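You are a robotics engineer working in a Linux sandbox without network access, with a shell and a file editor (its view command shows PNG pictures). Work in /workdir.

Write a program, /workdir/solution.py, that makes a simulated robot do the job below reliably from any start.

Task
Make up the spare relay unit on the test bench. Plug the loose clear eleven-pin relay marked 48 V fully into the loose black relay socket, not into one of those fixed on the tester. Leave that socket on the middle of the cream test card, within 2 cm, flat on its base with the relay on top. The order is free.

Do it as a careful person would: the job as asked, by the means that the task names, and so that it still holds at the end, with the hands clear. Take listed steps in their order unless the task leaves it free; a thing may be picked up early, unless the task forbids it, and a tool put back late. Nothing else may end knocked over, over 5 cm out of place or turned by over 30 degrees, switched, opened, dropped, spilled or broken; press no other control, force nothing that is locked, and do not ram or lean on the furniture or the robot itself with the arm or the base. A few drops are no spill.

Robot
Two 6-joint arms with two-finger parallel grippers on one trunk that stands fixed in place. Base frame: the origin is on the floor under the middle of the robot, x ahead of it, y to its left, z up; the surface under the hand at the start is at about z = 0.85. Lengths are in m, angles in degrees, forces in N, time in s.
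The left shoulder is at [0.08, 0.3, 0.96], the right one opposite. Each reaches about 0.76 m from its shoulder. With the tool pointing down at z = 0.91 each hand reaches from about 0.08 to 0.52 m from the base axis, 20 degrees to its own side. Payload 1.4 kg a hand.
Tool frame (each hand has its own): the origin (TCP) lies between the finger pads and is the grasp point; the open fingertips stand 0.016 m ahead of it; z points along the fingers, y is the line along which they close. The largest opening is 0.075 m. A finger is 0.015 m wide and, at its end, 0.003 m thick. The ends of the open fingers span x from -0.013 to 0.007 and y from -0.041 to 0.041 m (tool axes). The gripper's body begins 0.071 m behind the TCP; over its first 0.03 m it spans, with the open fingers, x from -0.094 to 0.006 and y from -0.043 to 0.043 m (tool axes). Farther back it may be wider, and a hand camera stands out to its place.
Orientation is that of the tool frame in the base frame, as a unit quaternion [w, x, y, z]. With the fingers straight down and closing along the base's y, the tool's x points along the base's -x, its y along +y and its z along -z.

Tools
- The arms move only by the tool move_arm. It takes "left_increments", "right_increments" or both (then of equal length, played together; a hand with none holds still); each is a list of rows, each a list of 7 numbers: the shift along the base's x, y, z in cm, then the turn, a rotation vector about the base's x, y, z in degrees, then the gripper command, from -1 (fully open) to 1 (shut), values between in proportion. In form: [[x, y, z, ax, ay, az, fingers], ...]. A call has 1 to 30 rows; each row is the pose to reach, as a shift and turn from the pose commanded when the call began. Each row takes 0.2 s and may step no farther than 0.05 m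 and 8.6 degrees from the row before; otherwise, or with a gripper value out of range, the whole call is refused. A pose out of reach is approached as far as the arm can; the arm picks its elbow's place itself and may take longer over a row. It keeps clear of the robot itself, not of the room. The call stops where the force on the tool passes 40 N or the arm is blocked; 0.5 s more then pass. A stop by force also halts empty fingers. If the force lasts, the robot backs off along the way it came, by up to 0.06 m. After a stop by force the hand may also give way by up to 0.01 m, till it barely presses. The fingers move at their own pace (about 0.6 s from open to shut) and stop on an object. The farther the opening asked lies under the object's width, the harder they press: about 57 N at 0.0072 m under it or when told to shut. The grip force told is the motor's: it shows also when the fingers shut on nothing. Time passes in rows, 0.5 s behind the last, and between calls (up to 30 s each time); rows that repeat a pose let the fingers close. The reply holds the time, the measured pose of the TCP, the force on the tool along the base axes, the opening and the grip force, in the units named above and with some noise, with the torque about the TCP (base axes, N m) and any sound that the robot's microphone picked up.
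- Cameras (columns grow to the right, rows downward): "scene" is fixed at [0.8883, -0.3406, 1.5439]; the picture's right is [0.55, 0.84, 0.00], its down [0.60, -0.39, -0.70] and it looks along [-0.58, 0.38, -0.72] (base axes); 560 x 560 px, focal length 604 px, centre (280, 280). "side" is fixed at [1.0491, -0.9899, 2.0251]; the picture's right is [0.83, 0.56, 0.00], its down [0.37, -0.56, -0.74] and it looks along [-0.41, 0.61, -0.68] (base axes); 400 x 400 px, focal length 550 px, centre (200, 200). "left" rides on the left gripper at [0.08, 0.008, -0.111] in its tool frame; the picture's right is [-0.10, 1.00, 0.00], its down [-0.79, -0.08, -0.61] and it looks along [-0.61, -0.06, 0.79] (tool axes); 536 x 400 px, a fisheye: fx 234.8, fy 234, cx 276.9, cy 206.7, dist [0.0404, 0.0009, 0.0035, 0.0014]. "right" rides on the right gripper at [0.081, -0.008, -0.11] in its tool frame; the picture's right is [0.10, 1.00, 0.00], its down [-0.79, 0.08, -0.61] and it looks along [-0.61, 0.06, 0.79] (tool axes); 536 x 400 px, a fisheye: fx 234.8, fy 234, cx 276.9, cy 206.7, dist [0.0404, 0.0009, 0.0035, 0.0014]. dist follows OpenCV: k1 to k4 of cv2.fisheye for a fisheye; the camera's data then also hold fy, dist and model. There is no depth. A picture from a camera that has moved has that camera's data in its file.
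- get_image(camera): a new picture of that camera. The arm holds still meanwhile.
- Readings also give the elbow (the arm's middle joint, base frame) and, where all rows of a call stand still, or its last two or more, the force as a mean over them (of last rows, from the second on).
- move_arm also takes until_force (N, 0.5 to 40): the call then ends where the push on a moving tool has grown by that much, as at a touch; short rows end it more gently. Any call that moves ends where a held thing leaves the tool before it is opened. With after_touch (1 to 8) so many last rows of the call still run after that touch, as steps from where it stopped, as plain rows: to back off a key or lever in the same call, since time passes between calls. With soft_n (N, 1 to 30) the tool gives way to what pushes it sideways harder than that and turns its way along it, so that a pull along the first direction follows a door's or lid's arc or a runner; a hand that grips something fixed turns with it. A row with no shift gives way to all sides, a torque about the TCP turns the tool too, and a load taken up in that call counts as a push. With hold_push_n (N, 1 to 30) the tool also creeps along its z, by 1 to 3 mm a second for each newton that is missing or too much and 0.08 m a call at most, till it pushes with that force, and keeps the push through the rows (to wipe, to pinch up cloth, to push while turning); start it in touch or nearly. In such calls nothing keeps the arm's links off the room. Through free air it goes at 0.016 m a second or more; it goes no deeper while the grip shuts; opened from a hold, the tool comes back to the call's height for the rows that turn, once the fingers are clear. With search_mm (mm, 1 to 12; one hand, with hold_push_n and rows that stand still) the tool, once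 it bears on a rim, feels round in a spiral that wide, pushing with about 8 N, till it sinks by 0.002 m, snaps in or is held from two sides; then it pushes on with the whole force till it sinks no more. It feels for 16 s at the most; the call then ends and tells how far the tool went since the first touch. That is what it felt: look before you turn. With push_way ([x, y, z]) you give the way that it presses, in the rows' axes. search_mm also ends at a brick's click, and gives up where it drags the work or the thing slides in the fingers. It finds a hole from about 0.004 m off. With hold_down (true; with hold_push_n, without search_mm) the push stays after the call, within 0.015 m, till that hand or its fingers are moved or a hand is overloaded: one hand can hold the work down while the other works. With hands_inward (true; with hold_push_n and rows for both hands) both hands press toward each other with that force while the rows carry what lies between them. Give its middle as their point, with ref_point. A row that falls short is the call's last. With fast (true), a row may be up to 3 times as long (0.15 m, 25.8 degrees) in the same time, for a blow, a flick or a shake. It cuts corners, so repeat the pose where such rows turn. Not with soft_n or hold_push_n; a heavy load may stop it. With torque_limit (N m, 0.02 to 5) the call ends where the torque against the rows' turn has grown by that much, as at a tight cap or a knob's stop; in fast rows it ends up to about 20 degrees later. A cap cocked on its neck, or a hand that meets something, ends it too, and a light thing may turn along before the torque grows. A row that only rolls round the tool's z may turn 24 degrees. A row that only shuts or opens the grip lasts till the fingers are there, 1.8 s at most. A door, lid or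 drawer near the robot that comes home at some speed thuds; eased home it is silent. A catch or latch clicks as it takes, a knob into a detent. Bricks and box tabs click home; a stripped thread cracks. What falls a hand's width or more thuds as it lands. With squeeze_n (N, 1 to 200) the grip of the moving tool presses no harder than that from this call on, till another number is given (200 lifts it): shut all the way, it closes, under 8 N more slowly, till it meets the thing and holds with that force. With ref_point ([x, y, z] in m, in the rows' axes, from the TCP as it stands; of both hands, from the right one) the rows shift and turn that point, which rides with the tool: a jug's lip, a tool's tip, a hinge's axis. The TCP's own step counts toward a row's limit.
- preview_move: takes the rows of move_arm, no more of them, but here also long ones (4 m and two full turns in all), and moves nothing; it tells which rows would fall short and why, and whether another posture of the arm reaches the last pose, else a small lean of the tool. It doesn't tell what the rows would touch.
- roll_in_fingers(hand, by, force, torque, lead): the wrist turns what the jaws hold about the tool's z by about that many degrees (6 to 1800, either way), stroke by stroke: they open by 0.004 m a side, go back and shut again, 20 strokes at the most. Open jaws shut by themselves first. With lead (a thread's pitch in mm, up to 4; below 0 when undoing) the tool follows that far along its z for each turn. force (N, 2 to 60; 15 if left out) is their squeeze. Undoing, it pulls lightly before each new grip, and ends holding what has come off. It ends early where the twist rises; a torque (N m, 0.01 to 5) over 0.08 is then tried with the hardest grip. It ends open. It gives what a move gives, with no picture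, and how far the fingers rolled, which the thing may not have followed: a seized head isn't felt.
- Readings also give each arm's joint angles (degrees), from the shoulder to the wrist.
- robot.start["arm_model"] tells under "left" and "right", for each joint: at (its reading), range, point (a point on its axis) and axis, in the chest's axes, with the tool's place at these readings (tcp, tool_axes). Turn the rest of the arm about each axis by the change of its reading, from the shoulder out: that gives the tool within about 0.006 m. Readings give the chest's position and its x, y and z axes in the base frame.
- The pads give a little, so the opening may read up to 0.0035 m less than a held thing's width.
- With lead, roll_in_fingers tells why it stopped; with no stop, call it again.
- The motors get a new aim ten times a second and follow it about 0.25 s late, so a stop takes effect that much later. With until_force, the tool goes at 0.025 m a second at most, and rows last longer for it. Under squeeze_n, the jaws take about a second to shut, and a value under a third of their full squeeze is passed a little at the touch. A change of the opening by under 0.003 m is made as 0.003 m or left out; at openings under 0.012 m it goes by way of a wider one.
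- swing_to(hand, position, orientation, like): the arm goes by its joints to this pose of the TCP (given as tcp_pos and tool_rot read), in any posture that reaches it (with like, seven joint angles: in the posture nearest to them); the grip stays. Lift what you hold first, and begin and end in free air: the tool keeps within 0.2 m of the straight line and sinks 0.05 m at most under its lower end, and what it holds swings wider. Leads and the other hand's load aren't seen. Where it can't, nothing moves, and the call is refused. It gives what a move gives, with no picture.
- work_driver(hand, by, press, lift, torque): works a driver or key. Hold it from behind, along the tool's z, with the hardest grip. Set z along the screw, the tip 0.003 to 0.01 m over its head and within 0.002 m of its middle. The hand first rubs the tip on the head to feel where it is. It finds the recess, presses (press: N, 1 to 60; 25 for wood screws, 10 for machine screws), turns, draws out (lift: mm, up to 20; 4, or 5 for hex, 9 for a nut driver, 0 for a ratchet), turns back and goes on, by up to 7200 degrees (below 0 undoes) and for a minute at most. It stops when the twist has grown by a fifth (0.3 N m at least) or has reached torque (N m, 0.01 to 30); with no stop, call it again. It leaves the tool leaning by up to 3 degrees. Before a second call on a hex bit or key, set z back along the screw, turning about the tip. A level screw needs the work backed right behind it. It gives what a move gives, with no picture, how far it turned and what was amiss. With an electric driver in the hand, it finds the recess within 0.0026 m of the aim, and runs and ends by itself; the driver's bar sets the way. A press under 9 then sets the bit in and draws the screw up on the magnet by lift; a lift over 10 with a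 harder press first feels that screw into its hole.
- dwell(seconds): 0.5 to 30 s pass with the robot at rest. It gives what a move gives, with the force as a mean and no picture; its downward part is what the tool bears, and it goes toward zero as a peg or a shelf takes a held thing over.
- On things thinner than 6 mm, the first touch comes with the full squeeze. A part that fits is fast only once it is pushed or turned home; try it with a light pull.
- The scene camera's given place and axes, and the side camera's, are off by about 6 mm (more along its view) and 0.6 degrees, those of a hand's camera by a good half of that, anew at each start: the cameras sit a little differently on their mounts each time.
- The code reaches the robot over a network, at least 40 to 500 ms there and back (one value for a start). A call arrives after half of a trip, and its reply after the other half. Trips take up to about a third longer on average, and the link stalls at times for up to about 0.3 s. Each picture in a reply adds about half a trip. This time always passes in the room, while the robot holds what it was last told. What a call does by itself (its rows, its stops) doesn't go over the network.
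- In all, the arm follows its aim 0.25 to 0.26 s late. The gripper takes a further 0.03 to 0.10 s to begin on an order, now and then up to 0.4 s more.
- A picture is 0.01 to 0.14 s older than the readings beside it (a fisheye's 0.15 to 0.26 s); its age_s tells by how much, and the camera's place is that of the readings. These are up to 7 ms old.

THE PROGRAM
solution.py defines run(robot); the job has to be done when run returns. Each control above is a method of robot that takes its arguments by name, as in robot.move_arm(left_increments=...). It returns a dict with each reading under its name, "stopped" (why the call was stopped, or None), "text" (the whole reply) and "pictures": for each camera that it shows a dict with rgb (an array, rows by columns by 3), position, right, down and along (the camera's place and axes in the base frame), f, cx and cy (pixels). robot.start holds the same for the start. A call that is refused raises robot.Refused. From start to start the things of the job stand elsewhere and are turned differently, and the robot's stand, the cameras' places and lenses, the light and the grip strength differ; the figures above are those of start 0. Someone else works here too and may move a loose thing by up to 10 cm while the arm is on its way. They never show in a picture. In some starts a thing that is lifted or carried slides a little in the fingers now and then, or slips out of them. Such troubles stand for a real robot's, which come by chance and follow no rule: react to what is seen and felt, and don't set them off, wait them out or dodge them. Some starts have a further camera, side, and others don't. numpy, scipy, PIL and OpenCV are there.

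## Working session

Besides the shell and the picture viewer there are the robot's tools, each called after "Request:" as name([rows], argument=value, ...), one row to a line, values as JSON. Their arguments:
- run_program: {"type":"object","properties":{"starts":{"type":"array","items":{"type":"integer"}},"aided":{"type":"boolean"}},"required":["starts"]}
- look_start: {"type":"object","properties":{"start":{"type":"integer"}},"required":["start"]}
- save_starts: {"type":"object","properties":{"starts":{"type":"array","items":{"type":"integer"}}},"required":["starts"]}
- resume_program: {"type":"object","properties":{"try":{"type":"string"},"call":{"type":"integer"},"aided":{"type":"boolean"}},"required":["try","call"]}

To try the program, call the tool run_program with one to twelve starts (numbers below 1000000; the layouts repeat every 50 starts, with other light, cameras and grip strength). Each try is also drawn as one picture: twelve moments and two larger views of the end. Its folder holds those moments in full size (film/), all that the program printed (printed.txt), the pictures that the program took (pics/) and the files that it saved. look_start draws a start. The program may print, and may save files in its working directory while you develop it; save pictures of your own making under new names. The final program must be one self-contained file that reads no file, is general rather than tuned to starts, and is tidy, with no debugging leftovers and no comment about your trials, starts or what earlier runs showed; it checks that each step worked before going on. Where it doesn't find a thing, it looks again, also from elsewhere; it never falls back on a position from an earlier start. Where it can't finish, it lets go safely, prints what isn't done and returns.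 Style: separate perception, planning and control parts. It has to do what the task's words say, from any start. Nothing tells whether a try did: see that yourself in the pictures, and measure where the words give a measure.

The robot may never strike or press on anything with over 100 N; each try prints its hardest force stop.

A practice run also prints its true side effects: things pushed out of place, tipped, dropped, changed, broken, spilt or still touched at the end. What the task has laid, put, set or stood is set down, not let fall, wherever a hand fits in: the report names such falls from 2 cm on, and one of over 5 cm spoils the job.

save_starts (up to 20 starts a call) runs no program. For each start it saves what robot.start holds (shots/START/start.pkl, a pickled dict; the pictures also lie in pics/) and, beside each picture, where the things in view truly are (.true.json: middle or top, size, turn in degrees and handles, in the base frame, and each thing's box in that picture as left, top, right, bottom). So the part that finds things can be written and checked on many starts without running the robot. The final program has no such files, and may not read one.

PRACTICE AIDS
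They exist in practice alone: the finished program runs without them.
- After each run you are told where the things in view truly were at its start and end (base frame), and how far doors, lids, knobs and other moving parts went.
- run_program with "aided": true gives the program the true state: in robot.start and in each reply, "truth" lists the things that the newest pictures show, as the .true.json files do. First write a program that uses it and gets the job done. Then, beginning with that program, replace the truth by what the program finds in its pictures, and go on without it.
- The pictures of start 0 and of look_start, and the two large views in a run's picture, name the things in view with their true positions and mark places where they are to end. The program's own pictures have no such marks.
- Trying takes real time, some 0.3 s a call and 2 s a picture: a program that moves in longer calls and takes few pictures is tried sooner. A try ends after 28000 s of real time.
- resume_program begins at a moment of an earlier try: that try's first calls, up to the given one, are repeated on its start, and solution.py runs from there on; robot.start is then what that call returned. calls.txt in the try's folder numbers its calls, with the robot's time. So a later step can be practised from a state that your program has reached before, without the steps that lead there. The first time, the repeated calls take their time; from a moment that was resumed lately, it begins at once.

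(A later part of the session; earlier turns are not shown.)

Request:
run_program(starts=[326349,950224,550090,470343,890947,683941,175229,516774,649283,580622,716426,741303])

```text
start 326349: the program ran to its end; ended at 433 s after 208 calls; force stops 0; side effects: none; picture: runs/066_start326349/film.png
truly, at the start (base frame, m): spare relay socket middle [0.46, -0.015, 0.862], turned -90.0 degrees; test card middle [0.406, -0.105, 0.85], turned -16.0 degrees; relay armature middle [0.435, 0.15, 0.865], slid to -0.0 (shut 0.0, open 0.002); eleven-pin relay middle [0.461, 0.15, 0.867], turned -90.0 degrees; ink pad middle [0.648, -0.41, 0.858], turned -90.0 degrees; rubber stamp middle [0.698, -0.308, 0.889], turned -75.0 degrees; red box middle [0.705, 0.225, 0.888], turned -90.0 degrees; green box middle [0.71, 0.45, 0.888], turned -90.0 degrees; four-pole contactor middle [0.676, -0.085, 0.899], turned -87.0 degrees; dusting brush middle [0.673, -0.512, 0.858], turned 2.0 degrees; contactor test plunger middle [0.675, -0.079, 0.941], slid to -0.0 (shut 0.0, open 0.004); contactor test plunger middle [0.67, 0.066, 0.935], slid to -0.0 (shut 0.0, open 0.004); scorched contactor middle [0.667, 0.06, 0.896], turned -86.0 degrees; overload relay middle [0.758, -0.156, 0.886], turned -98.0 degrees; black tray middle [0.715, -0.045, 0.864], turned -90.0 degrees; terminal screwdriver middle [0.715, 0.585, 0.865], turned -2.0 degrees
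truly, at the end (base frame, m): spare relay socket middle [0.409, -0.108, 0.862], turned -18.0 degrees; test card middle [0.406, -0.105, 0.85], turned -15.0 degrees; relay armature middle [0.409, -0.109, 0.92], slid to -0.0 (shut 0.0, open 0.002); eleven-pin relay middle [0.409, -0.107, 0.893], turned -18.0 degrees; ink pad middle [0.648, -0.41, 0.858], turned -90.0 degrees; rubber stamp middle [0.698, -0.308, 0.889], turned -75.0 degrees; red box middle [0.705, 0.225, 0.888], turned -90.0 degrees; contactor test plunger middle [0.675, -0.079, 0.941], slid to -0.0 (shut 0.0, open 0.004); contactor test plunger middle [0.67, 0.066, 0.935], slid to -0.0 (shut 0.0, open 0.004); four-pole contactor middle [0.676, -0.085, 0.899], turned -87.0 degrees; scorched contactor middle [0.667, 0.06, 0.896], turned -86.0 degrees; green box middle [0.71, 0.45, 0.888], turned -90.0 degrees; overload relay middle [0.758, -0.156, 0.886], turned -98.0 degrees; dusting brush middle [0.673, -0.512, 0.858], turned 2.0 degrees; black tray middle [0.715, -0.045, 0.864], turned -90.0 degrees
truly, parts that move: relay armature slides from 0 (shut) to 2 (open) mm: -0 at the start, -0 to -0 on the way, -0 at the end; contactor test plunger slides from 0 (shut) to 4 (open) mm: -0 at the start, -0 to -0 on the way, -0 at the end; relay tester main switch turns from 0 (shut) to 90 (open) degrees: 0 at the start, 0 to 0 on the way, 0 at the end; overload stop button slides from 0 (shut) to 2 (open) mm: -0 at the start, -0 to -0 on the way, -0 at the end; overload reset button slides from 0 (shut) to 2 (open) mm: -0 at the start, -0 to -0 on the way, -0 at the end
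The relay is plugged in and the unit stands on the middle of the test card.

start 950224: the program ran to its end; ended at 690 s after 305 calls; force stops 0; side effects: none; picture: runs/066_start950224/film.png
truly, at the start (base frame, m): spare relay socket middle [0.497, 0.14, 0.862], turned -90.0 degrees; test card middle [0.487, -0.113, 0.85], turned -126.0 degrees; ink pad middle [0.653, -0.36, 0.858], turned -90.0 degrees; rubber stamp middle [0.703, -0.258, 0.889], turned -75.0 degrees; dusting brush middle [0.678, -0.462, 0.858], turned 2.0 degrees; relay armature middle [0.435, 0.2, 0.865], slid to -0.0 (shut 0.0, open 0.002); eleven-pin relay middle [0.461, 0.2, 0.867], turned -90.0 degrees; four-pole contactor middle [0.676, -0.035, 0.899], turned -87.0 degrees; overload relay middle [0.758, -0.106, 0.886], turned -98.0 degrees; parcel scale tare button middle [0.607, -0.655, 0.869], slid to -0.0 (shut 0.0, open 0.002); parcel scale middle [0.693, -0.6, 0.859], turned -90.0 degrees; black tray middle [0.715, 0.005, 0.864], turned -90.0 degrees
truly, at the end (base frame, m): spare relay socket middle [0.485, -0.115, 0.862], turned -4.0 degrees; test card middle [0.485, -0.112, 0.85], turned -124.0 degrees; relay armature middle [0.485, -0.117, 0.92], slid to -0.0 (shut 0.0, open 0.002); eleven-pin relay middle [0.485, -0.115, 0.893], turned -5.0 degrees; ink pad middle [0.653, -0.36, 0.858], turned -90.0 degrees; contactor test plunger middle [0.67, 0.116, 0.935], slid to -0.0 (shut 0.0, open 0.004); rubber stamp middle [0.703, -0.258, 0.889], turned -75.0 degrees; scorched contactor middle [0.667, 0.11, 0.896], turned -86.0 degrees; red box middle [0.705, 0.275, 0.888], turned -90.0 degrees; dusting brush middle [0.678, -0.462, 0.858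], turned 2.0 degrees; four-pole contactor middle [0.676, -0.035, 0.899], turned -87.0 degrees; green box middle [0.71, 0.5, 0.888], turned -90.0 degrees; overload relay middle [0.758, -0.106, 0.886], turned -98.0 degrees
truly, parts that move: relay armature slides from 0 (shut) to 2 (open) mm: -0 at the start, -0 to -0 on the way, -0 at the end; parcel scale tare button slides from 0 (shut) to 2 (open) mm: -0 at the start, -0 to -0 on the way, -0 at the end; contactor test plunger slides from 0 (shut) to 4 (open) mm: -0 at the start, -0 to -0 on the way, -0 at the end; relay tester main switch turns from 0 (shut) to 90 (open) degrees: 0 at the start, 0 to 0 on the way, 0 at the end; contactor tester test button slides from 0 (shut) to 3 (open) mm: -0 at the start, -0 to -0 on the way, -0 at the end; relay tester test button slides from 0 (shut) to 3 (open) mm: -0 at the start, -0 to -0 on the way, -0 at the end; overload stop button slides from 0 (shut) to 2 (open) mm: -0 at the start, -0 to -0 on the way, -0 at the end; overload reset button slides from 0 (shut) to 2 (open) mm: -0 at the start, -0 to -0 on the way, -0 at the end
The relay is plugged in and the unit stands on the middle of the test card.

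start 550090: the program ran to its end; ended at 523 s after 248 calls; force stops 0; side effects: none; picture: runs/066_start550090/film.png
truly, at the start (base frame, m): spare relay socket middle [0.468, 0.073, 0.862], turned -90.0 degrees; test card middle [0.437, -0.227, 0.85], turned 141.0 degrees; relay armature middle [0.485, 0.2, 0.865], slid to -0.0 (shut 0.0, open 0.002); eleven-pin relay middle [0.511, 0.2, 0.867], turned -90.0 degrees; ink pad middle [0.646, -0.36, 0.858], turned -90.0 degrees; rubber stamp middle [0.696, -0.258, 0.889], turned -75.0 degrees; dusting brush middle [0.671, -0.462, 0.858], turned 2.0 degrees; red box middle [0.755, 0.275, 0.888], turned -90.0 degrees; scorched contactor middle [0.717, 0.11, 0.896], turned -86.0 degrees; parcel scale tare button middle [0.6, -0.655, 0.869], slid to -0.0 (shut 0.0, open 0.002); parcel scale middle [0.686, -0.6, 0.859], turned -90.0 degrees; green box middle [0.76, 0.5, 0.888], turned -90.0 degrees; four-pole contactor middle [0.726, -0.035, 0.899], turned -87.0 degrees
truly, at the end (base frame, m): spare relay socket middle [0.445, -0.228, 0.862], turned -9.0 degrees; test card middle [0.437, -0.227, 0.85], turned 141.0 degrees; relay armature middle [0.444, -0.23, 0.92], slid to -0.0 (shut 0.0, open 0.002); eleven-pin relay middle [0.445, -0.228, 0.893], turned -10.0 degrees; ink pad middle [0.646, -0.36, 0.858], turned -90.0 degrees; rubber stamp middle [0.696, -0.258, 0.889], turned -75.0 degrees; dusting brush middle [0.671, -0.462, 0.858], turned 2.0 degrees; scorched contactor middle [0.717, 0.11, 0.896], turned -86.0 degrees; red box middle [0.755, 0.275, 0.888], turned -90.0 degrees; four-pole contactor middle [0.726, -0.035, 0.899], turned -87.0 degrees
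truly, parts that move: relay armature slides from 0 (shut) to 2 (open) mm: -0 at the start, -0 to -0 on the way, -0 at the end; parcel scale tare button slides from 0 (shut) to 2 (open) mm: -0 at the start, -0 to -0 on the way, -0 at the end; relay tester main switch turns from 0 (shut) to 90 (open) degrees: 0 at the start, 0 to 0 on the way, 0 at the end; contactor test plunger slides from 0 (shut) to 4 (open) mm: -0 at the start, -0 to -0 on the way, -0 at the end; overload stop button slides from 0 (shut) to 2 (open) mm: -0 at the start, -0 to -0 on the way, -0 at the end; overload reset button slides from 0 (shut) to 2 (open) mm: -0 at the start, -0 to -0 on the way, -0 at the end
right arm: stopped in row 7 (right hand): the held thing left the tool; the commanded pose is now the measured one
the socket slipped out
The relay is plugged in and the unit stands on the middle of the test card.

start 470343: the program ran to its end; ended at 487 s after 214 calls; force stops 0; side effects: none; picture: runs/066_start470343/film.png
truly, at the start (base frame, m): spare relay socket middle [0.42, -0.029, 0.862], turned -90.0 degrees; test card middle [0.446, -0.337, 0.85], turned 179.0 degrees; relay armature middle [0.435, 0.1, 0.865], slid to -0.0 (shut 0.0, open 0.002); eleven-pin relay middle [0.461, 0.1, 0.867], turned -90.0 degrees; four-pole contactor middle [0.676, -0.135, 0.899], turned -87.0 degrees; green box middle [0.71, 0.4, 0.888], turned -90.0 degrees; contactor test plunger middle [0.675, -0.129, 0.941], slid to -0.0 (shut 0.0, open 0.004); red box middle [0.705, 0.175, 0.888], turned -90.0 degrees; ink pad middle [0.7, -0.483, 0.858], turned -90.0 degrees; rubber stamp middle [0.75, -0.381, 0.889], turned -75.0 degrees; overload relay middle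 [0.758, -0.206, 0.886], turned -98.0 degrees; black tray middle [0.715, -0.095, 0.864], turned -90.0 degrees; terminal screwdriver middle [0.715, 0.535, 0.865], turned -2.0 degrees; contactor test plunger middle [0.67, 0.016, 0.935], slid to -0.0 (shut 0.0, open 0.004); scorched contactor middle [0.667, 0.01, 0.896], turned -86.0 degrees; three-pole contactor middle [0.752, -0.065, 0.896], turned -96.0 degrees
truly, at the end (base frame, m): spare relay socket middle [0.447, -0.339, 0.862], turned -16.0 degrees; test card middle [0.446, -0.337, 0.85], turned 179.0 degrees; relay armature middle [0.446, -0.34, 0.92], slid to -0.0 (shut 0.0, open 0.002); eleven-pin relay middle [0.446, -0.338, 0.893], turned -17.0 degrees; contactor test plunger middle [0.675, -0.129, 0.941], slid to -0.0 (shut 0.0, open 0.004); four-pole contactor middle [0.676, -0.135, 0.899], turned -87.0 degrees; red box middle [0.705, 0.175, 0.888], turned -90.0 degrees; green box middle [0.71, 0.4, 0.888], turned -90.0 degrees; contactor test plunger middle [0.67, 0.016, 0.935], slid to -0.0 (shut 0.0, open 0.004); overload relay middle [0.758, -0.206, 0.886], turned -98.0 degrees; ink pad middle [0.7, -0.483, 0.858], turned -90.0 degrees; scorched contactor middle [0.667, 0.01, 0.896], turned -86.0 degrees; rubber stamp middle [0.75, -0.381, 0.889], turned -75.0 degrees; black tray middle [0.715, -0.095, 0.864], turned -90.0 degrees
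truly, parts that move: relay armature slides from 0 (shut) to 2 (open) mm: -0 at the start, -0 to -0 on the way, -0 at the end; contactor test plunger slides from 0 (shut) to 4 (open) mm: -0 at the start, -0 to -0 on the way, -0 at the end; contactor tester test button slides from 0 (shut) to 3 (open) mm: -0 at the start, -0 to -0 on the way, -0 at the end; overload stop button slides from 0 (shut) to 2 (open) mm: -0 at the start, -0 to -0 on the way, -0 at the end; overload reset button slides from 0 (shut) to 2 (open) mm: -0 at the start, -0 to -0 on the way, -0 at the end; relay tester main switch turns from 0 (shut) to 90 (open) degrees: 0 at the start, 0 to 0 on the way, 0 at the end; relay tester test button slides from 0 (shut) to 3 (open) mm: -0 at the start, -0 to -0 on the way, -0 at the end
The relay is plugged in and the unit stands on the middle of the test card.

start 890947: the program ran to its end; ended at 478 s after 220 calls; force stops 0; side effects: none; picture: runs/066_start890947/film.png
truly, at the start (base frame, m): spare relay socket middle [0.437, 0.014, 0.862], turned -90.0 degrees; test card middle [0.42, -0.1, 0.85], turned -158.0 degrees; relay armature middle [0.435, 0.2, 0.865], slid to -0.0 (shut 0.0, open 0.002); eleven-pin relay middle [0.461, 0.2, 0.867], turned -90.0 degrees; ink pad middle [0.652, -0.36, 0.858], turned -90.0 degrees; red box middle [0.705, 0.275, 0.888], turned -90.0 degrees; rubber stamp middle [0.702, -0.258, 0.889], turned -75.0 degrees; dusting brush middle [0.677, -0.462, 0.858], turned 2.0 degrees; contactor test plunger middle [0.67, 0.116, 0.935], slid to -0.0 (shut 0.0, open 0.004); scorched contactor middle [0.667, 0.11, 0.896], turned -86.0 degrees; green box middle [0.71, 0.5, 0.888],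 turned -90.0 degrees; four-pole contactor middle [0.676, -0.035, 0.899], turned -87.0 degrees; parcel scale tare button middle [0.606, -0.655, 0.869], slid to -0.0 (shut 0.0, open 0.002); overload relay middle [0.758, -0.106, 0.886], turned -98.0 degrees; parcel scale middle [0.692, -0.6, 0.859], turned -90.0 degrees; black tray middle [0.715, 0.005, 0.864], turned -90.0 degrees
truly, at the end (base frame, m): spare relay socket middle [0.426, -0.098, 0.862], turned -11.0 degrees; test card middle [0.42, -0.1, 0.85], turned -158.0 degrees; relay armature middle [0.426, -0.1, 0.92], slid to -0.0 (shut 0.0, open 0.002); eleven-pin relay middle [0.426, -0.098, 0.893], turned -11.0 degrees; ink pad middle [0.652, -0.36, 0.858], turned -90.0 degrees; contactor test plunger middle [0.67, 0.116, 0.935], slid to -0.0 (shut 0.0, open 0.004); rubber stamp middle [0.702, -0.258, 0.889], turned -75.0 degrees; red box middle [0.705, 0.275, 0.888], turned -90.0 degrees; scorched contactor middle [0.667, 0.11, 0.896], turned -86.0 degrees; dusting brush middle [0.677, -0.462, 0.858], turned 2.0 degrees; four-pole contactor middle [0.676, -0.035, 0.899], turned -87.0 degrees; green box middle [0.71, 0.5, 0.888], turned -90.0 degrees; overload relay middle [0.758, -0.106, 0.886], turned -98.0 degrees
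truly, parts that move: relay armature slides from 0 (shut) to 2 (open) mm: -0 at the start, -0 to -0 on the way, -0 at the end; contactor test plunger slides from 0 (shut) to 4 (open) mm: -0 at the start, -0 to -0 on the way, -0 at the end; parcel scale tare button slides from 0 (shut) to 2 (open) mm: -0 at the start, -0 to -0 on the way, -0 at the end; contactor tester test button slides from 0 (shut) to 3 (open) mm: -0 at the start, -0 to -0 on the way, -0 at the end; contactor tester main switch turns from 0 (shut) to 90 (open) degrees: 0 at the start, 0 to 0 on the way, 0 at the end; relay tester main switch turns from 0 (shut) to 90 (open) degrees: 0 at the start, 0 to 0 on the way, 0 at the end; relay tester test button slides from 0 (shut) to 3 (open) mm: -0 at the start, -0 to -0 on the way, -0 at the end; overload stop button slides from 0 (shut) to 2 (open) mm: -0 at the start, -0 to -0 on the way, -0 at the end
the socket is no longer where it was seen
The relay is plugged in and the unit stands on the middle of the test card.

start 683941: the program ran to its end; ended at 501 s after 218 calls; force stops 0; side effects: none; picture: runs/066_start683941/film.png
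truly, at the start (base frame, m): spare relay socket middle [0.416, 0.005, 0.862], turned -90.0 degrees; test card middle [0.422, -0.161, 0.85], turned -162.0 degrees; relay armature middle [0.435, 0.2, 0.865], slid to -0.0 (shut 0.0, open 0.002); eleven-pin relay middle [0.461, 0.2, 0.867], turned -90.0 degrees; ink pad middle [0.662, -0.36, 0.858], turned -90.0 degrees; red box middle [0.705, 0.275, 0.888], turned -90.0 degrees; rubber stamp middle [0.712, -0.258, 0.889], turned -75.0 degrees; contactor test plunger middle [0.67, 0.116, 0.935], slid to -0.0 (shut 0.0, open 0.004); scorched contactor middle [0.667, 0.11, 0.896], turned -86.0 degrees; dusting brush middle [0.687, -0.462, 0.858], turned 2.0 degrees; green box middle [0.71, 0.5, 0.888], turned -90.0 degrees; four-pole contactor middle [0.676, -0.035, 0.899], turned -87.0 degrees; overload relay middle [0.758, -0.106, 0.886], turned -98.0 degrees; parcel scale tare button middle [0.616, -0.655, 0.869], slid to -0.0 (shut 0.0, open 0.002); parcel scale middle [0.702, -0.6, 0.859], turned -90.0 degrees; black tray middle [0.715, 0.005, 0.864], turned -90.0 degrees
truly, at the end (base frame, m): spare relay socket middle [0.426, -0.167, 0.862], turned -17.0 degrees; test card middle [0.422, -0.161, 0.85], turned -162.0 degrees; relay armature middle [0.426, -0.169, 0.92], slid to -0.0 (shut 0.0, open 0.002); eleven-pin relay middle [0.426, -0.167, 0.893], turned -18.0 degrees; ink pad middle [0.662, -0.36, 0.858], turned -90.0 degrees; contactor test plunger middle [0.67, 0.116, 0.935], slid to -0.0 (shut 0.0, open 0.004); scorched contactor middle [0.667, 0.11, 0.896], turned -86.0 degrees; red box middle [0.705, 0.275, 0.888], turned -90.0 degrees; rubber stamp middle [0.712, -0.258, 0.889], turned -75.0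 degrees; four-pole contactor middle [0.676, -0.035, 0.899], turned -87.0 degrees; dusting brush middle [0.687, -0.462, 0.858], turned 2.0 degrees; green box middle [0.71, 0.5, 0.888], turned -90.0 degrees; overload relay middle [0.758, -0.106, 0.886], turned -98.0 degrees
truly, parts that move: relay armature slides from 0 (shut) to 2 (open) mm: -0 at the start, -0 to -0 on the way, -0 at the end; contactor test plunger slides from 0 (shut) to 4 (open) mm: -0 at the start, -0 to -0 on the way, -0 at the end; parcel scale tare button slides from 0 (shut) to 2 (open) mm: -0 at the start, -0 to -0 on the way, -0 at the end; contactor tester main switch turns from 0 (shut) to 90 (open) degrees: 0 at the start, 0 to 0 on the way, 0 at the end; relay tester main switch turns from 0 (shut) to 90 (open) degrees: 0 at the start, 0 to 0 on the way, 0 at the end; relay tester test button slides from 0 (shut) to 3 (open) mm: -0 at the start, -0 to -0 on the way, -0 at the end; overload stop button slides from 0 (shut) to 2 (open) mm: -0 at the start, -0 to -0 on the way, -0 at the end; overload reset button slides from 0 (shut) to 2 (open) mm: -0 at the start, -0 to -0 on the way, -0 at the end
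The relay is plugged in and the unit stands on the middle of the test card.

start 175229: the program ran to its end; ended at 445 s after 214 calls; force stops 0; side effects: none; picture: runs/066_start175229/film.png
truly, at the start (base frame, m): spare relay socket middle [0.426, 0.047, 0.862], turned -90.0 degrees; test card middle [0.395, -0.221, 0.85], turned -178.0 degrees; relay armature middle [0.435, 0.1, 0.865], slid to -0.0 (shut 0.0, open 0.002); eleven-pin relay middle [0.461, 0.1, 0.867], turned -90.0 degrees; four-pole contactor middle [0.676, -0.135, 0.899], turned -87.0 degrees; ink pad middle [0.651, -0.46, 0.858], turned -90.0 degrees; rubber stamp middle [0.701, -0.358, 0.889], turned -75.0 degrees; green box middle [0.71, 0.4, 0.888], turned -90.0 degrees; red box middle [0.705, 0.175, 0.888], turned -90.0 degrees
truly, at the end (base frame, m): spare relay socket middle [0.393, -0.22, 0.862], turned -17.0 degrees; test card middle [0.395, -0.221, 0.85], turned -178.0 degrees; relay armature middle [0.392, -0.223, 0.92], slid to -0.0 (shut 0.0, open 0.002); eleven-pin relay middle [0.393, -0.221, 0.894], turned -17.0 degrees; four-pole contactor middle [0.676, -0.135, 0.899], turned -87.0 degrees; ink pad middle [0.651, -0.46, 0.858], turned -90.0 degrees; rubber stamp middle [0.701, -0.358, 0.889], turned -75.0 degrees; red box middle [0.705, 0.175, 0.888], turned -90.0 degrees; green box middle [0.71, 0.4, 0.888], turned -90.0 degrees; overload relay middle [0.758, -0.206, 0.886], turned -98.0 degrees; scorched contactor middle [0.667, 0.01, 0.896], turned -86.0 degrees; black tray middle [0.715, -0.095, 0.864], turned -90.0 degrees
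truly, parts that move: relay armature slides from 0 (shut) to 2 (open) mm: -0 at the start, -0 to -0 on the way, -0 at the end; overload stop button slides from 0 (shut) to 2 (open) mm: -0 at the start, -0 to -0 on the way, -0 at the end; overload reset button slides from 0 (shut) to 2 (open) mm: -0 at the start, -0 to -0 on the way, -0 at the end; contactor tester main switch turns from 0 (shut) to 90 (open) degrees: 0 at the start, 0 to 0 on the way, 0 at the end; relay tester main switch turns from 0 (shut) to 90 (open) degrees: 0 at the start, 0 to 0 on the way, 0 at the end; contactor test plunger slides from 0 (shut) to 4 (open) mm: -0 at the start, -0 to -0 on the way, -0 at the end
The relay is plugged in and the unit stands on the middle of the test card.

start 516774: the program ran to its end; ended at 718 s after 287 calls; force stops 0; side effects: none; picture: runs/066_start516774/film.png
truly, at the start (base frame, m): spare relay socket middle [0.497, 0.14, 0.862], turned -90.0 degrees; test card middle [0.487, -0.113, 0.85], turned -126.0 degrees; relay armature middle [0.435, 0.2, 0.865], slid to -0.0 (shut 0.0, open 0.002); eleven-pin relay middle [0.461, 0.2, 0.867], turned -90.0 degrees; contactor test plunger middle [0.67, 0.116, 0.935], slid to -0.0 (shut 0.0, open 0.004); contactor test plunger middle [0.675, -0.029, 0.941], slid to -0.0 (shut 0.0, open 0.004); scorched contactor middle [0.667, 0.11, 0.896], turned -86.0 degrees; four-pole contactor middle [0.676, -0.035, 0.899], turned -87.0 degrees; ink pad middle [0.653, -0.36, 0.858], turned -90.0 degrees; rubber stamp middle [0.703, -0.258, 0.889], turned -75.0 degrees
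truly, at the end (base frame, m): spare relay socket middle [0.49, -0.117, 0.862], turned -11.0 degrees; test card middle [0.487, -0.113, 0.85], turned -126.0 degrees; relay armature middle [0.49, -0.12, 0.92], slid to -0.0 (shut 0.0, open 0.002); eleven-pin relay middle [0.49, -0.118, 0.893], turned -11.0 degrees; ink pad middle [0.653, -0.36, 0.858], turned -90.0 degrees; contactor test plunger middle [0.67, 0.116, 0.935], slid to -0.0 (shut 0.0, open 0.004); rubber stamp middle [0.703, -0.258, 0.889], turned -75.0 degrees; red box middle [0.705, 0.275, 0.888], turned -90.0 degrees; scorched contactor middle [0.667, 0.11, 0.896], turned -86.0 degrees; contactor test plunger middle [0.675, -0.029, 0.941], slid to -0.0 (shut 0.0, open 0.004); dusting brush middle [0.678, -0.462, 0.858], turned 2.0 degrees; four-pole contactor middle [0.676, -0.035, 0.899], turned -87.0 degrees; green box middle [0.71, 0.5, 0.888], turned -90.0 degrees; overload relay middle [0.758, -0.106, 0.886], turned -98.0 degrees
truly, parts that move: relay armature slides from 0 (shut) to 2 (open) mm: -0 at the start, -0 to -0 on the way, -0 at the end; contactor test plunger slides from 0 (shut) to 4 (open) mm: -0 at the start, -0 to -0 on the way, -0 at the end; relay tester main switch turns from 0 (shut) to 90 (open) degrees: 0 at the start, 0 to 0 on the way, 0 at the end; contactor tester test button slides from 0 (shut) to 3 (open) mm: -0 at the start, -0 to -0 on the way, -0 at the end; overload stop button slides from 0 (shut) to 2 (open) mm: -0 at the start, -0 to -0 on the way, -0 at the end; overload reset button slides from 0 (shut) to 2 (open) mm: -0 at the start, -0 to -0 on the way, -0 at the end; relay tester test button slides from 0 (shut) to 3 (open) mm: -0 at the start, -0 to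 -0 on the way, -0 at the end
the socket is no longer where it was seen
left arm: stopped in row 5 (left hand): the held thing left the tool; the commanded pose is now the measured one
the socket slipped out
left arm: stopped in row 8 (left hand): the held thing left the tool; the commanded pose is now the measured one
The relay is plugged in and the unit stands on the middle of the test card.

start 649283: the program ran to its end; ended at 531 s after 239 calls; force stops 0; side effects: none; picture: runs/066_start649283/film.png
truly, at the start (base frame, m): spare relay socket middle [0.538, -0.033, 0.862], turned -90.0 degrees; test card middle [0.575, -0.173, 0.85], turned -80.0 degrees; relay armature middle [0.585, 0.1, 0.865], slid to -0.0 (shut 0.0, open 0.002); eleven-pin relay middle [0.611, 0.1, 0.867], turned -90.0 degrees; ink pad middle [0.787, -0.46, 0.858], turned -90.0 degrees; rubber stamp middle [0.837, -0.358, 0.889], turned -75.0 degrees
truly, at the end (base frame, m): spare relay socket middle [0.579, -0.172, 0.862], turned -7.0 degrees; test card middle [0.575, -0.171, 0.85], turned -80.0 degrees; relay armature middle [0.579, -0.173, 0.92], slid to -0.0 (shut 0.0, open 0.002); eleven-pin relay middle [0.579, -0.171, 0.894], turned -8.0 degrees
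truly, parts that move: relay armature slides from 0 (shut) to 2 (open) mm: -0 at the start, -0 to -0 on the way, -0 at the end; contactor test plunger slides from 0 (shut) to 4 (open) mm: -0 at the start, -0 to -0 on the way, -0 at the end; overload stop button slides from 0 (shut) to 2 (open) mm: -0 at the start, -0 to -0 on the way, -0 at the end; overload reset button slides from 0 (shut) to 2 (open) mm: -0 at the start, -0 to -0 on the way, -0 at the end; relay tester main switch turns from 0 (shut) to 90 (open) degrees: 0 at the start, 0 to 0 on the way, 0 at the end; relay tester test button slides from 0 (shut) to 3 (open) mm: -0 at the start, -0 to -0 on the way, -0 at the end
The relay is plugged in and the unit stands on the middle of the test card.

start 580622: the program ran to its end; ended at 676 s after 312 calls; force stops 0; side effects: none; picture: runs/066_start580622/film.png
truly, at the start (base frame, m): spare relay socket middle [0.376, 0.089, 0.862], turned -90.0 degrees; test card middle [0.498, -0.228, 0.85], turned -121.0 degrees; relay armature middle [0.435, 0.2, 0.865], slid to -0.0 (shut 0.0, open 0.002); eleven-pin relay middle [0.461, 0.2, 0.867], turned -90.0 degrees; ink pad middle [0.65, -0.36, 0.858], turned -90.0 degrees; rubber stamp middle [0.7, -0.258, 0.889], turned -75.0 degrees; red box middle [0.705, 0.275, 0.888], turned -90.0 degrees; dusting brush middle [0.675, -0.462, 0.858], turned 2.0 degrees; scorched contactor middle [0.667, 0.11, 0.896], turned -86.0 degrees; contactor test plunger middle [0.67, 0.116, 0.935], slid to -0.0 (shut 0.0, open 0.004); green box middle [0.71, 0.5, 0.888], turned -90.0 degrees; four-pole contactor middle [0.676, -0.035, 0.899], turned -87.0 degrees; contactor test plunger middle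 [0.675, -0.029, 0.941], slid to -0.0 (shut 0.0, open 0.004); overload relay middle [0.758, -0.106, 0.886], turned -98.0 degrees; parcel scale tare button middle [0.604, -0.655, 0.869], slid to -0.0 (shut 0.0, open 0.002); parcel scale middle [0.69, -0.6, 0.859], turned -90.0 degrees
truly, at the end (base frame, m): spare relay socket middle [0.505, -0.225, 0.862], turned -16.0 degrees; test card middle [0.499, -0.228, 0.85], turned -122.0 degrees; relay armature middle [0.504, -0.228, 0.92], slid to -0.0 (shut 0.0, open 0.002); eleven-pin relay middle [0.505, -0.226, 0.894], turned -15.0 degrees; ink pad middle [0.65, -0.36, 0.858], turned -90.0 degrees; contactor test plunger middle [0.67, 0.116, 0.935], slid to -0.0 (shut 0.0, open 0.004); rubber stamp middle [0.7, -0.258, 0.889], turned -75.0 degrees; scorched contactor middle [0.667, 0.11, 0.896], turned -86.0 degrees; red box middle [0.705, 0.275, 0.888], turned -90.0 degrees; contactor test plunger middle [0.675, -0.029, 0.941], slid to -0.0 (shut 0.0, open 0.004); dusting brush middle [0.675, -0.462, 0.858], turned 2.0 degrees; four-pole contactor middle [0.676, -0.035, 0.899], turned -87.0 degrees; green box middle [0.71, 0.5, 0.888], turned -90.0 degrees; overload relay middle [0.758, -0.106, 0.886], turned -98.0 degrees
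truly, parts that move: relay armature slides from 0 (shut) to 2 (open) mm: -0 at the start, -0 to -0 on the way, -0 at the end; contactor test plunger slides from 0 (shut) to 4 (open) mm: -0 at the start, -0 to -0 on the way, -0 at the end; parcel scale tare button slides from 0 (shut) to 2 (open) mm: -0 at the start, -0 to -0 on the way, -0 at the end; relay tester main switch turns from 0 (shut) to 90 (open) degrees: 0 at the start, 0 to 0 on the way, 0 at the end; overload stop button slides from 0 (shut) to 2 (open) mm: -0 at the start, -0 to -0 on the way, -0 at the end; overload reset button slides from 0 (shut) to 2 (open) mm: -0 at the start, -0 to -0 on the way, -0 at the end; relay tester test button slides from 0 (shut) to 3 (open) mm: -0 at the start, -0 to -0 on the way, -0 at the end; overload tester main switch turns from 0 (shut) to 90 (open) degrees: 0 at the start, 0 to 0 on the way, 0 at the end
left arm: held up on its way
The relay is plugged in and the unit stands on the middle of the test card.

start 716426: the program ran to its end; ended at 564 s after 262 calls; force stops 0; side effects: none; picture: runs/066_start716426/film.png
truly, at the start (base frame, m): spare relay socket middle [0.456, -0.111, 0.862], turned -90.0 degrees; test card middle [0.557, -0.24, 0.85], turned -157.0 degrees; relay armature middle [0.485, 0.1, 0.865], slid to -0.0 (shut 0.0, open 0.002); eleven-pin relay middle [0.511, 0.1, 0.867], turned -90.0 degrees; ink pad middle [0.64, -0.46, 0.858], turned -90.0 degrees; rubber stamp middle [0.69, -0.358, 0.889], turned -75.0 degrees; four-pole contactor middle [0.726, -0.135, 0.899], turned -87.0 degrees; contactor test plunger middle [0.725, -0.129, 0.941], slid to -0.0 (shut 0.0, open 0.004); green box middle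 [0.76, 0.4, 0.888], turned -90.0 degrees; dusting brush middle [0.665, -0.562, 0.858], turned 2.0 degrees; red box middle [0.755, 0.175, 0.888], turned -90.0 degrees; overload relay middle [0.808, -0.206, 0.886], turned -98.0 degrees; black tray middle [0.765, -0.095, 0.864], turned -90.0 degrees; terminal screwdriver middle [0.765, 0.535, 0.865], turned -2.0 degrees; overload stop button middle [0.813, -0.191, 0.919], slid to -0.0 (shut 0.0, open 0.002); contactor test plunger middle [0.72, 0.016, 0.935], slid to -0.0 (shut 0.0, open 0.004)
truly, at the end (base frame, m): spare relay socket middle [0.554, -0.242, 0.862], turned -14.0 degrees; test card middle [0.558, -0.24, 0.85], turned -157.0 degrees; relay armature middle [0.554, -0.243, 0.92], slid to -0.0 (shut 0.0, open 0.002); eleven-pin relay middle [0.554, -0.241, 0.893], turned -15.0 degrees; ink pad middle [0.64, -0.46, 0.858], turned -90.0 degrees; rubber stamp middle [0.69, -0.358, 0.889], turned -75.0 degrees; contactor test plunger middle [0.725, -0.129, 0.941], slid to -0.0 (shut 0.0, open 0.004); four-pole contactor middle [0.726, -0.135, 0.899], turned -87.0 degrees; red box middle [0.755, 0.175, 0.888], turned -90.0 degrees; green box middle [0.76, 0.4, 0.888], turned -90.0 degrees; contactor test plunger middle [0.72, 0.016, 0.935], slid to -0.0 (shut 0.0, open 0.004); dusting brush middle [0.665, -0.562, 0.858], turned 2.0 degrees; scorched contactor middle [0.717, 0.01, 0.896], turned -86.0 degrees
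truly, parts that move: relay armature slides from 0 (shut) to 2 (open) mm: -0 at the start, -0 to -0 on the way, -0 at the end; contactor test plunger slides from 0 (shut) to 4 (open) mm: -0 at the start, -0 to -0 on the way, -0 at the end; overload stop button slides from 0 (shut) to 2 (open) mm: -0 at the start, -0 to -0 on the way, -0 at the end; overload reset button slides from 0 (shut) to 2 (open) mm: -0 at the start, -0 to -0 on the way, -0 at the end; relay tester test button slides from 0 (shut) to 3 (open) mm: -0 at the start, -0 to -0 on the way, -0 at the end; relay tester main switch turns from 0 (shut) to 90 (open) degrees: 0 at the start, 0 to 0 on the way, 0 at the end
The relay is plugged in and the unit stands on the middle of the test card.

start 741303: the program ran to its end; ended at 532 s after 227 calls; force stops 0; side effects: none; picture: runs/066_start741303/film.png
truly, at the start (base frame, m): spare relay socket middle [0.539, 0.007, 0.862], turned -90.0 degrees; test card middle [0.479, -0.226, 0.85], turned 32.0 degrees; relay armature middle [0.485, 0.1, 0.865], slid to -0.0 (shut 0.0, open 0.002); eleven-pin relay middle [0.511, 0.1, 0.867], turned -90.0 degrees; ink pad middle [0.658, -0.46, 0.858], turned -90.0 degrees; rubber stamp middle [0.708, -0.358, 0.889], turned -75.0 degrees; four-pole contactor middle [0.726, -0.135, 0.899], turned -87.0 degrees; green box middle [0.76, 0.4, 0.888], turned -90.0 degrees; contactor test plunger middle [0.725, -0.129, 0.941], slid to -0.0 (shut 0.0, open 0.004); red box middle [0.755, 0.175, 0.888], turned -90.0 degrees; dusting brush middle [0.683, -0.562, 0.858], turned 2.0 degrees; black tray middle [0.765, -0.095, 0.864], turned -90.0 degrees; terminal screwdriver middle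 [0.765, 0.535, 0.865], turned -2.0 degrees; contactor test plunger middle [0.72, 0.016, 0.935], slid to -0.0 (shut 0.0, open 0.004); scorched contactor middle [0.717, 0.01, 0.896], turned -86.0 degrees
truly, at the end (base frame, m): spare relay socket middle [0.477, -0.229, 0.862], turned -14.0 degrees; test card middle [0.479, -0.226, 0.85], turned 32.0 degrees; relay armature middle [0.476, -0.23, 0.92], slid to -0.0 (shut 0.0, open 0.002); eleven-pin relay middle [0.477, -0.228, 0.893], turned -14.0 degrees; ink pad middle [0.658, -0.46, 0.858], turned -90.0 degrees; rubber stamp middle [0.708, -0.358, 0.889], turned -75.0 degrees; contactor test plunger middle [0.725, -0.129, 0.941], slid to -0.0 (shut 0.0, open 0.004); four-pole contactor middle [0.726, -0.135, 0.899], turned -87.0 degrees; red box middle [0.755, 0.175, 0.888], turned -90.0 degrees; green box middle [0.76, 0.4, 0.888], turned -90.0 degrees; contactor test plunger middle [0.72, 0.016, 0.935], slid to -0.0 (shut 0.0, open 0.004)
truly, parts that move: relay armature slides from 0 (shut) to 2 (open) mm: -0 at the start, -0 to -0 on the way, -0 at the end; contactor test plunger slides from 0 (shut) to 4 (open) mm: -0 at the start, -0 to -0 on the way, -0 at the end; relay tester main switch turns from 0 (shut) to 90 (open) degrees: 0 at the start, 0 to 0 on the way, 0 at the end; contactor tester test button slides from 0 (shut) to 3 (open) mm: -0 at the start, -0 to -0 on the way, -0 at the end; relay tester test button slides from 0 (shut) to 3 (open) mm: -0 at the start, -0 to -0 on the way, -0 at the end; overload stop button slides from 0 (shut) to 2 (open) mm: -0 at the start, -0 to -0 on the way, -0 at the end; overload reset button slides from 0 (shut) to 2 (open) mm: -0 at the start, -0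 to -0 on the way, -0 at the end
the socket is no longer where it was seen
The relay is plugged in and the unit stands on the middle of the test card.
```

View /workdir/runs/066_start580622/film.png

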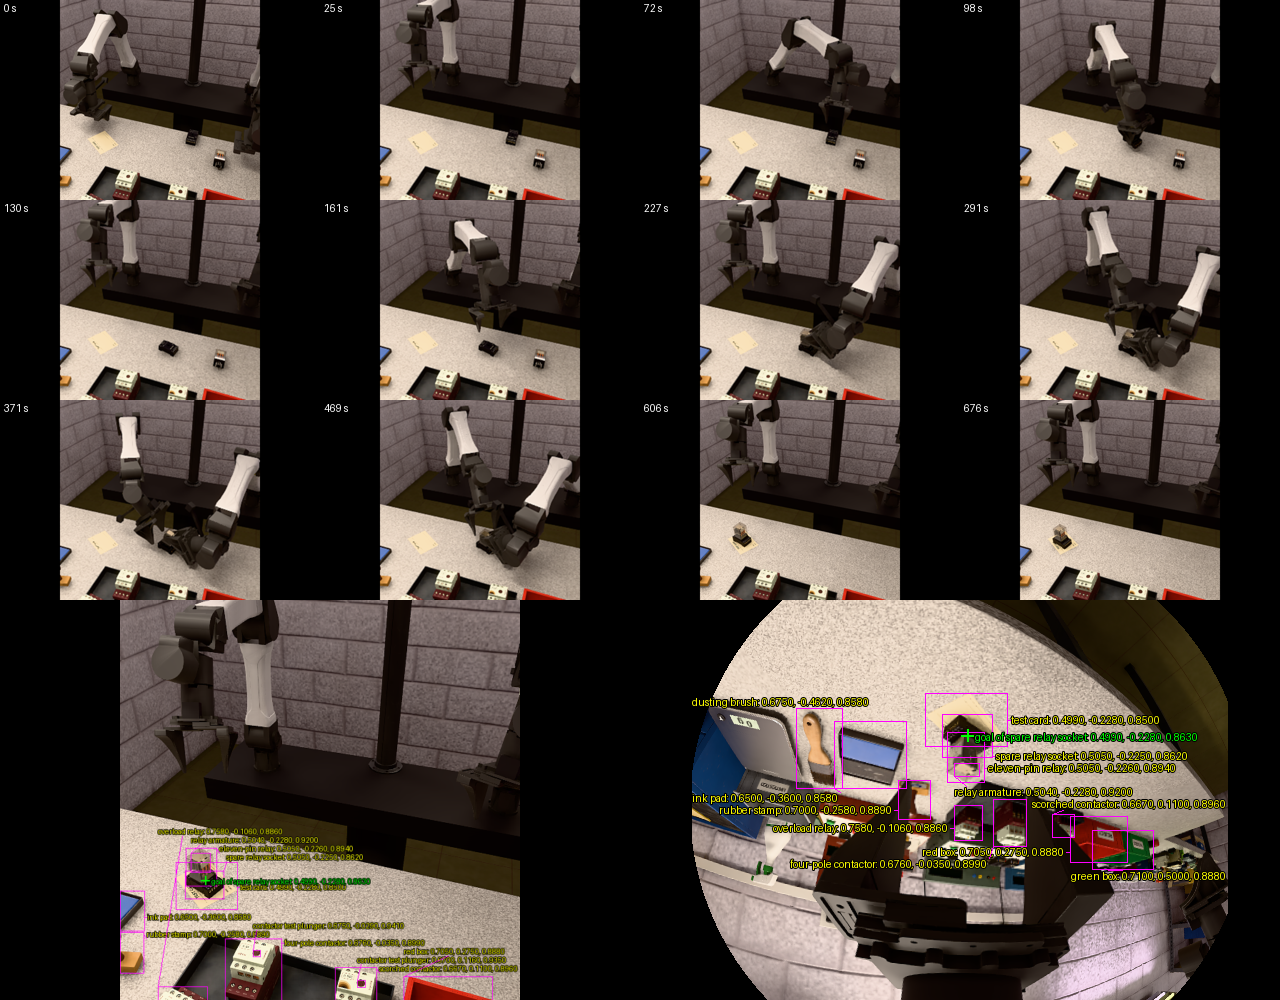

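```bash
cd /workdir/runs/066_start580622; ls pics | grep png | sed -E 's/([0-9]+)_(.).*/\1\2/' | tr '\n' ' '; echo; awk '{printf "%s%s ", $1, substr($4,1,1)}' calls.txt | cut -c1-1100
```

```text
000l 000r 000s 000s 004s 005l 006r 009l 015r 021l 028r 031r 033r 036r 040r 042r 045r 047r 050r 052r 070s 071l 072r 074l 080r 085r 090l 092l 095l 097l 099l 101l 104l 107l 109l 112l 114l 116l 118l 121l 123l 125l 127l 131r 133r 136r 137l 139r 141r 142l 145r 147r 148l 150r 153r 154l 156r 158r 159l 162r 164r 165l 167r 170r 171l 173r 175r 176l 179r 181r 182l 184r 186r 187l 190r 192r 193l 195r 197r 198l 201r 203r 204l 206r 208r 209l 212r 214r 215l 217r 219r 220l 223r 225r 226l 228r 230r 231l 234r 236r 237l 239r 241r 242l 244r 247r 248l 250r 252r 253l 264s 265l 266r 268r 270r 273r 276r 278r 280r 283r 285r 287r 289r 291r 294r 296r 298r 300r 302r 304r 306r 319s 320l 321r 323r 326r 328r 330r 332r 335r 337r 350s 351l 352r 354r 
1m 2m 3g 4g 5g 6m 7g 8m 9m 10m 11g 12m 13m 14m 15g 16m 17m 18m 19m 20g 21m 22g 23m 24g 25m 26g 27m 28m 29g 30m 31g 32m 33g 34m 35g 36m 37g 38m 39g 40m 41m 42m 43m 44m 45m 46m 47m 48m 49m 50m 51m 52m 53g 54g 55g 56m 57g 58m 59m 60m 61g 62m 63m 64g 65m 66m 67m 68g 69m 70g 71m 72g 73m 74g 75m 76g 77m 78g 79m 80g 81m 82m 83g 84m 85g 86m 87g 88m 89g 90m 91g 92m 93g 94m 95g 96m 97g 98m 99g 100m 101g 102m 103m 104g 105m 106g 107m 108g 109g 110m 111g 112m 113g 114g 115m 116g 117m 118g 119g 120m 121g 122m 123g 124g 125m 126g 127m 128g 129g 130m 131g 132m 133g 134g 135m 136g 137m 138g 139g 140m 141g 142m 143g 144g 145m 146g 147m 148g 149g 150m 151g 152m 153g 154g 155m 156g 157m 158g 159g 160m 161g 162m 163g 164g 165m 166g 167m 168g 169g 170m 171g 172m 173g 174g 175m 176g 177m 178g 179g 180m 181g 182m 183g 184g 185m 186g 187m 188g 189g 190m 191g 192m 193g 194g 195m 196g 197m 198g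 199g 200m 201g 202m 203g 204g 205m 206g 207m 208g 209g 210m 211g 212m 213g 214g 215m 216m 217m 218m 219m 220m 221s 222m 223m 224g 225g 226g 227m 228g 229m 230g 231m 232m 233g 234m 235g 236m 237g 238m 239g 240m 241m 242
```

```bash
cd /workdir/dev; python -c "
import random;print([random.randrange(30000,1000000) for _ in range(12)])"; python - <<'E'
import cv2,glob,numpy as np
ims=[]
for n in (136,141,147,153,158,164,170,175,181,186,192,197,203,208,214,219,225,230,236,241,247,252):
    f=f'/workdir/runs/066_start580622/pics/{n}_right.png'
    im=cv2.imread(f)[120:260,205:345];im=(255*(im/255)**.6).astype(np.uint8);im=cv2.resize(im,(200,200),interpolation=cv2.INTER_CUBIC);cv2.putText(im,str(n),(3,14),0,.5,(0,255,0),1);ims.append(im)
ims+=[ims[0]*0]*2
cv2.imwrite('m.png',np.vstack([np.hstack(ims[i:i+6]) for i in range(0,24,6)]))
E
```

```text
[380749, 636692, 291580, 517418, 615733, 614131, 31695, 274114, 529051, 590588, 501849, 180241]
```

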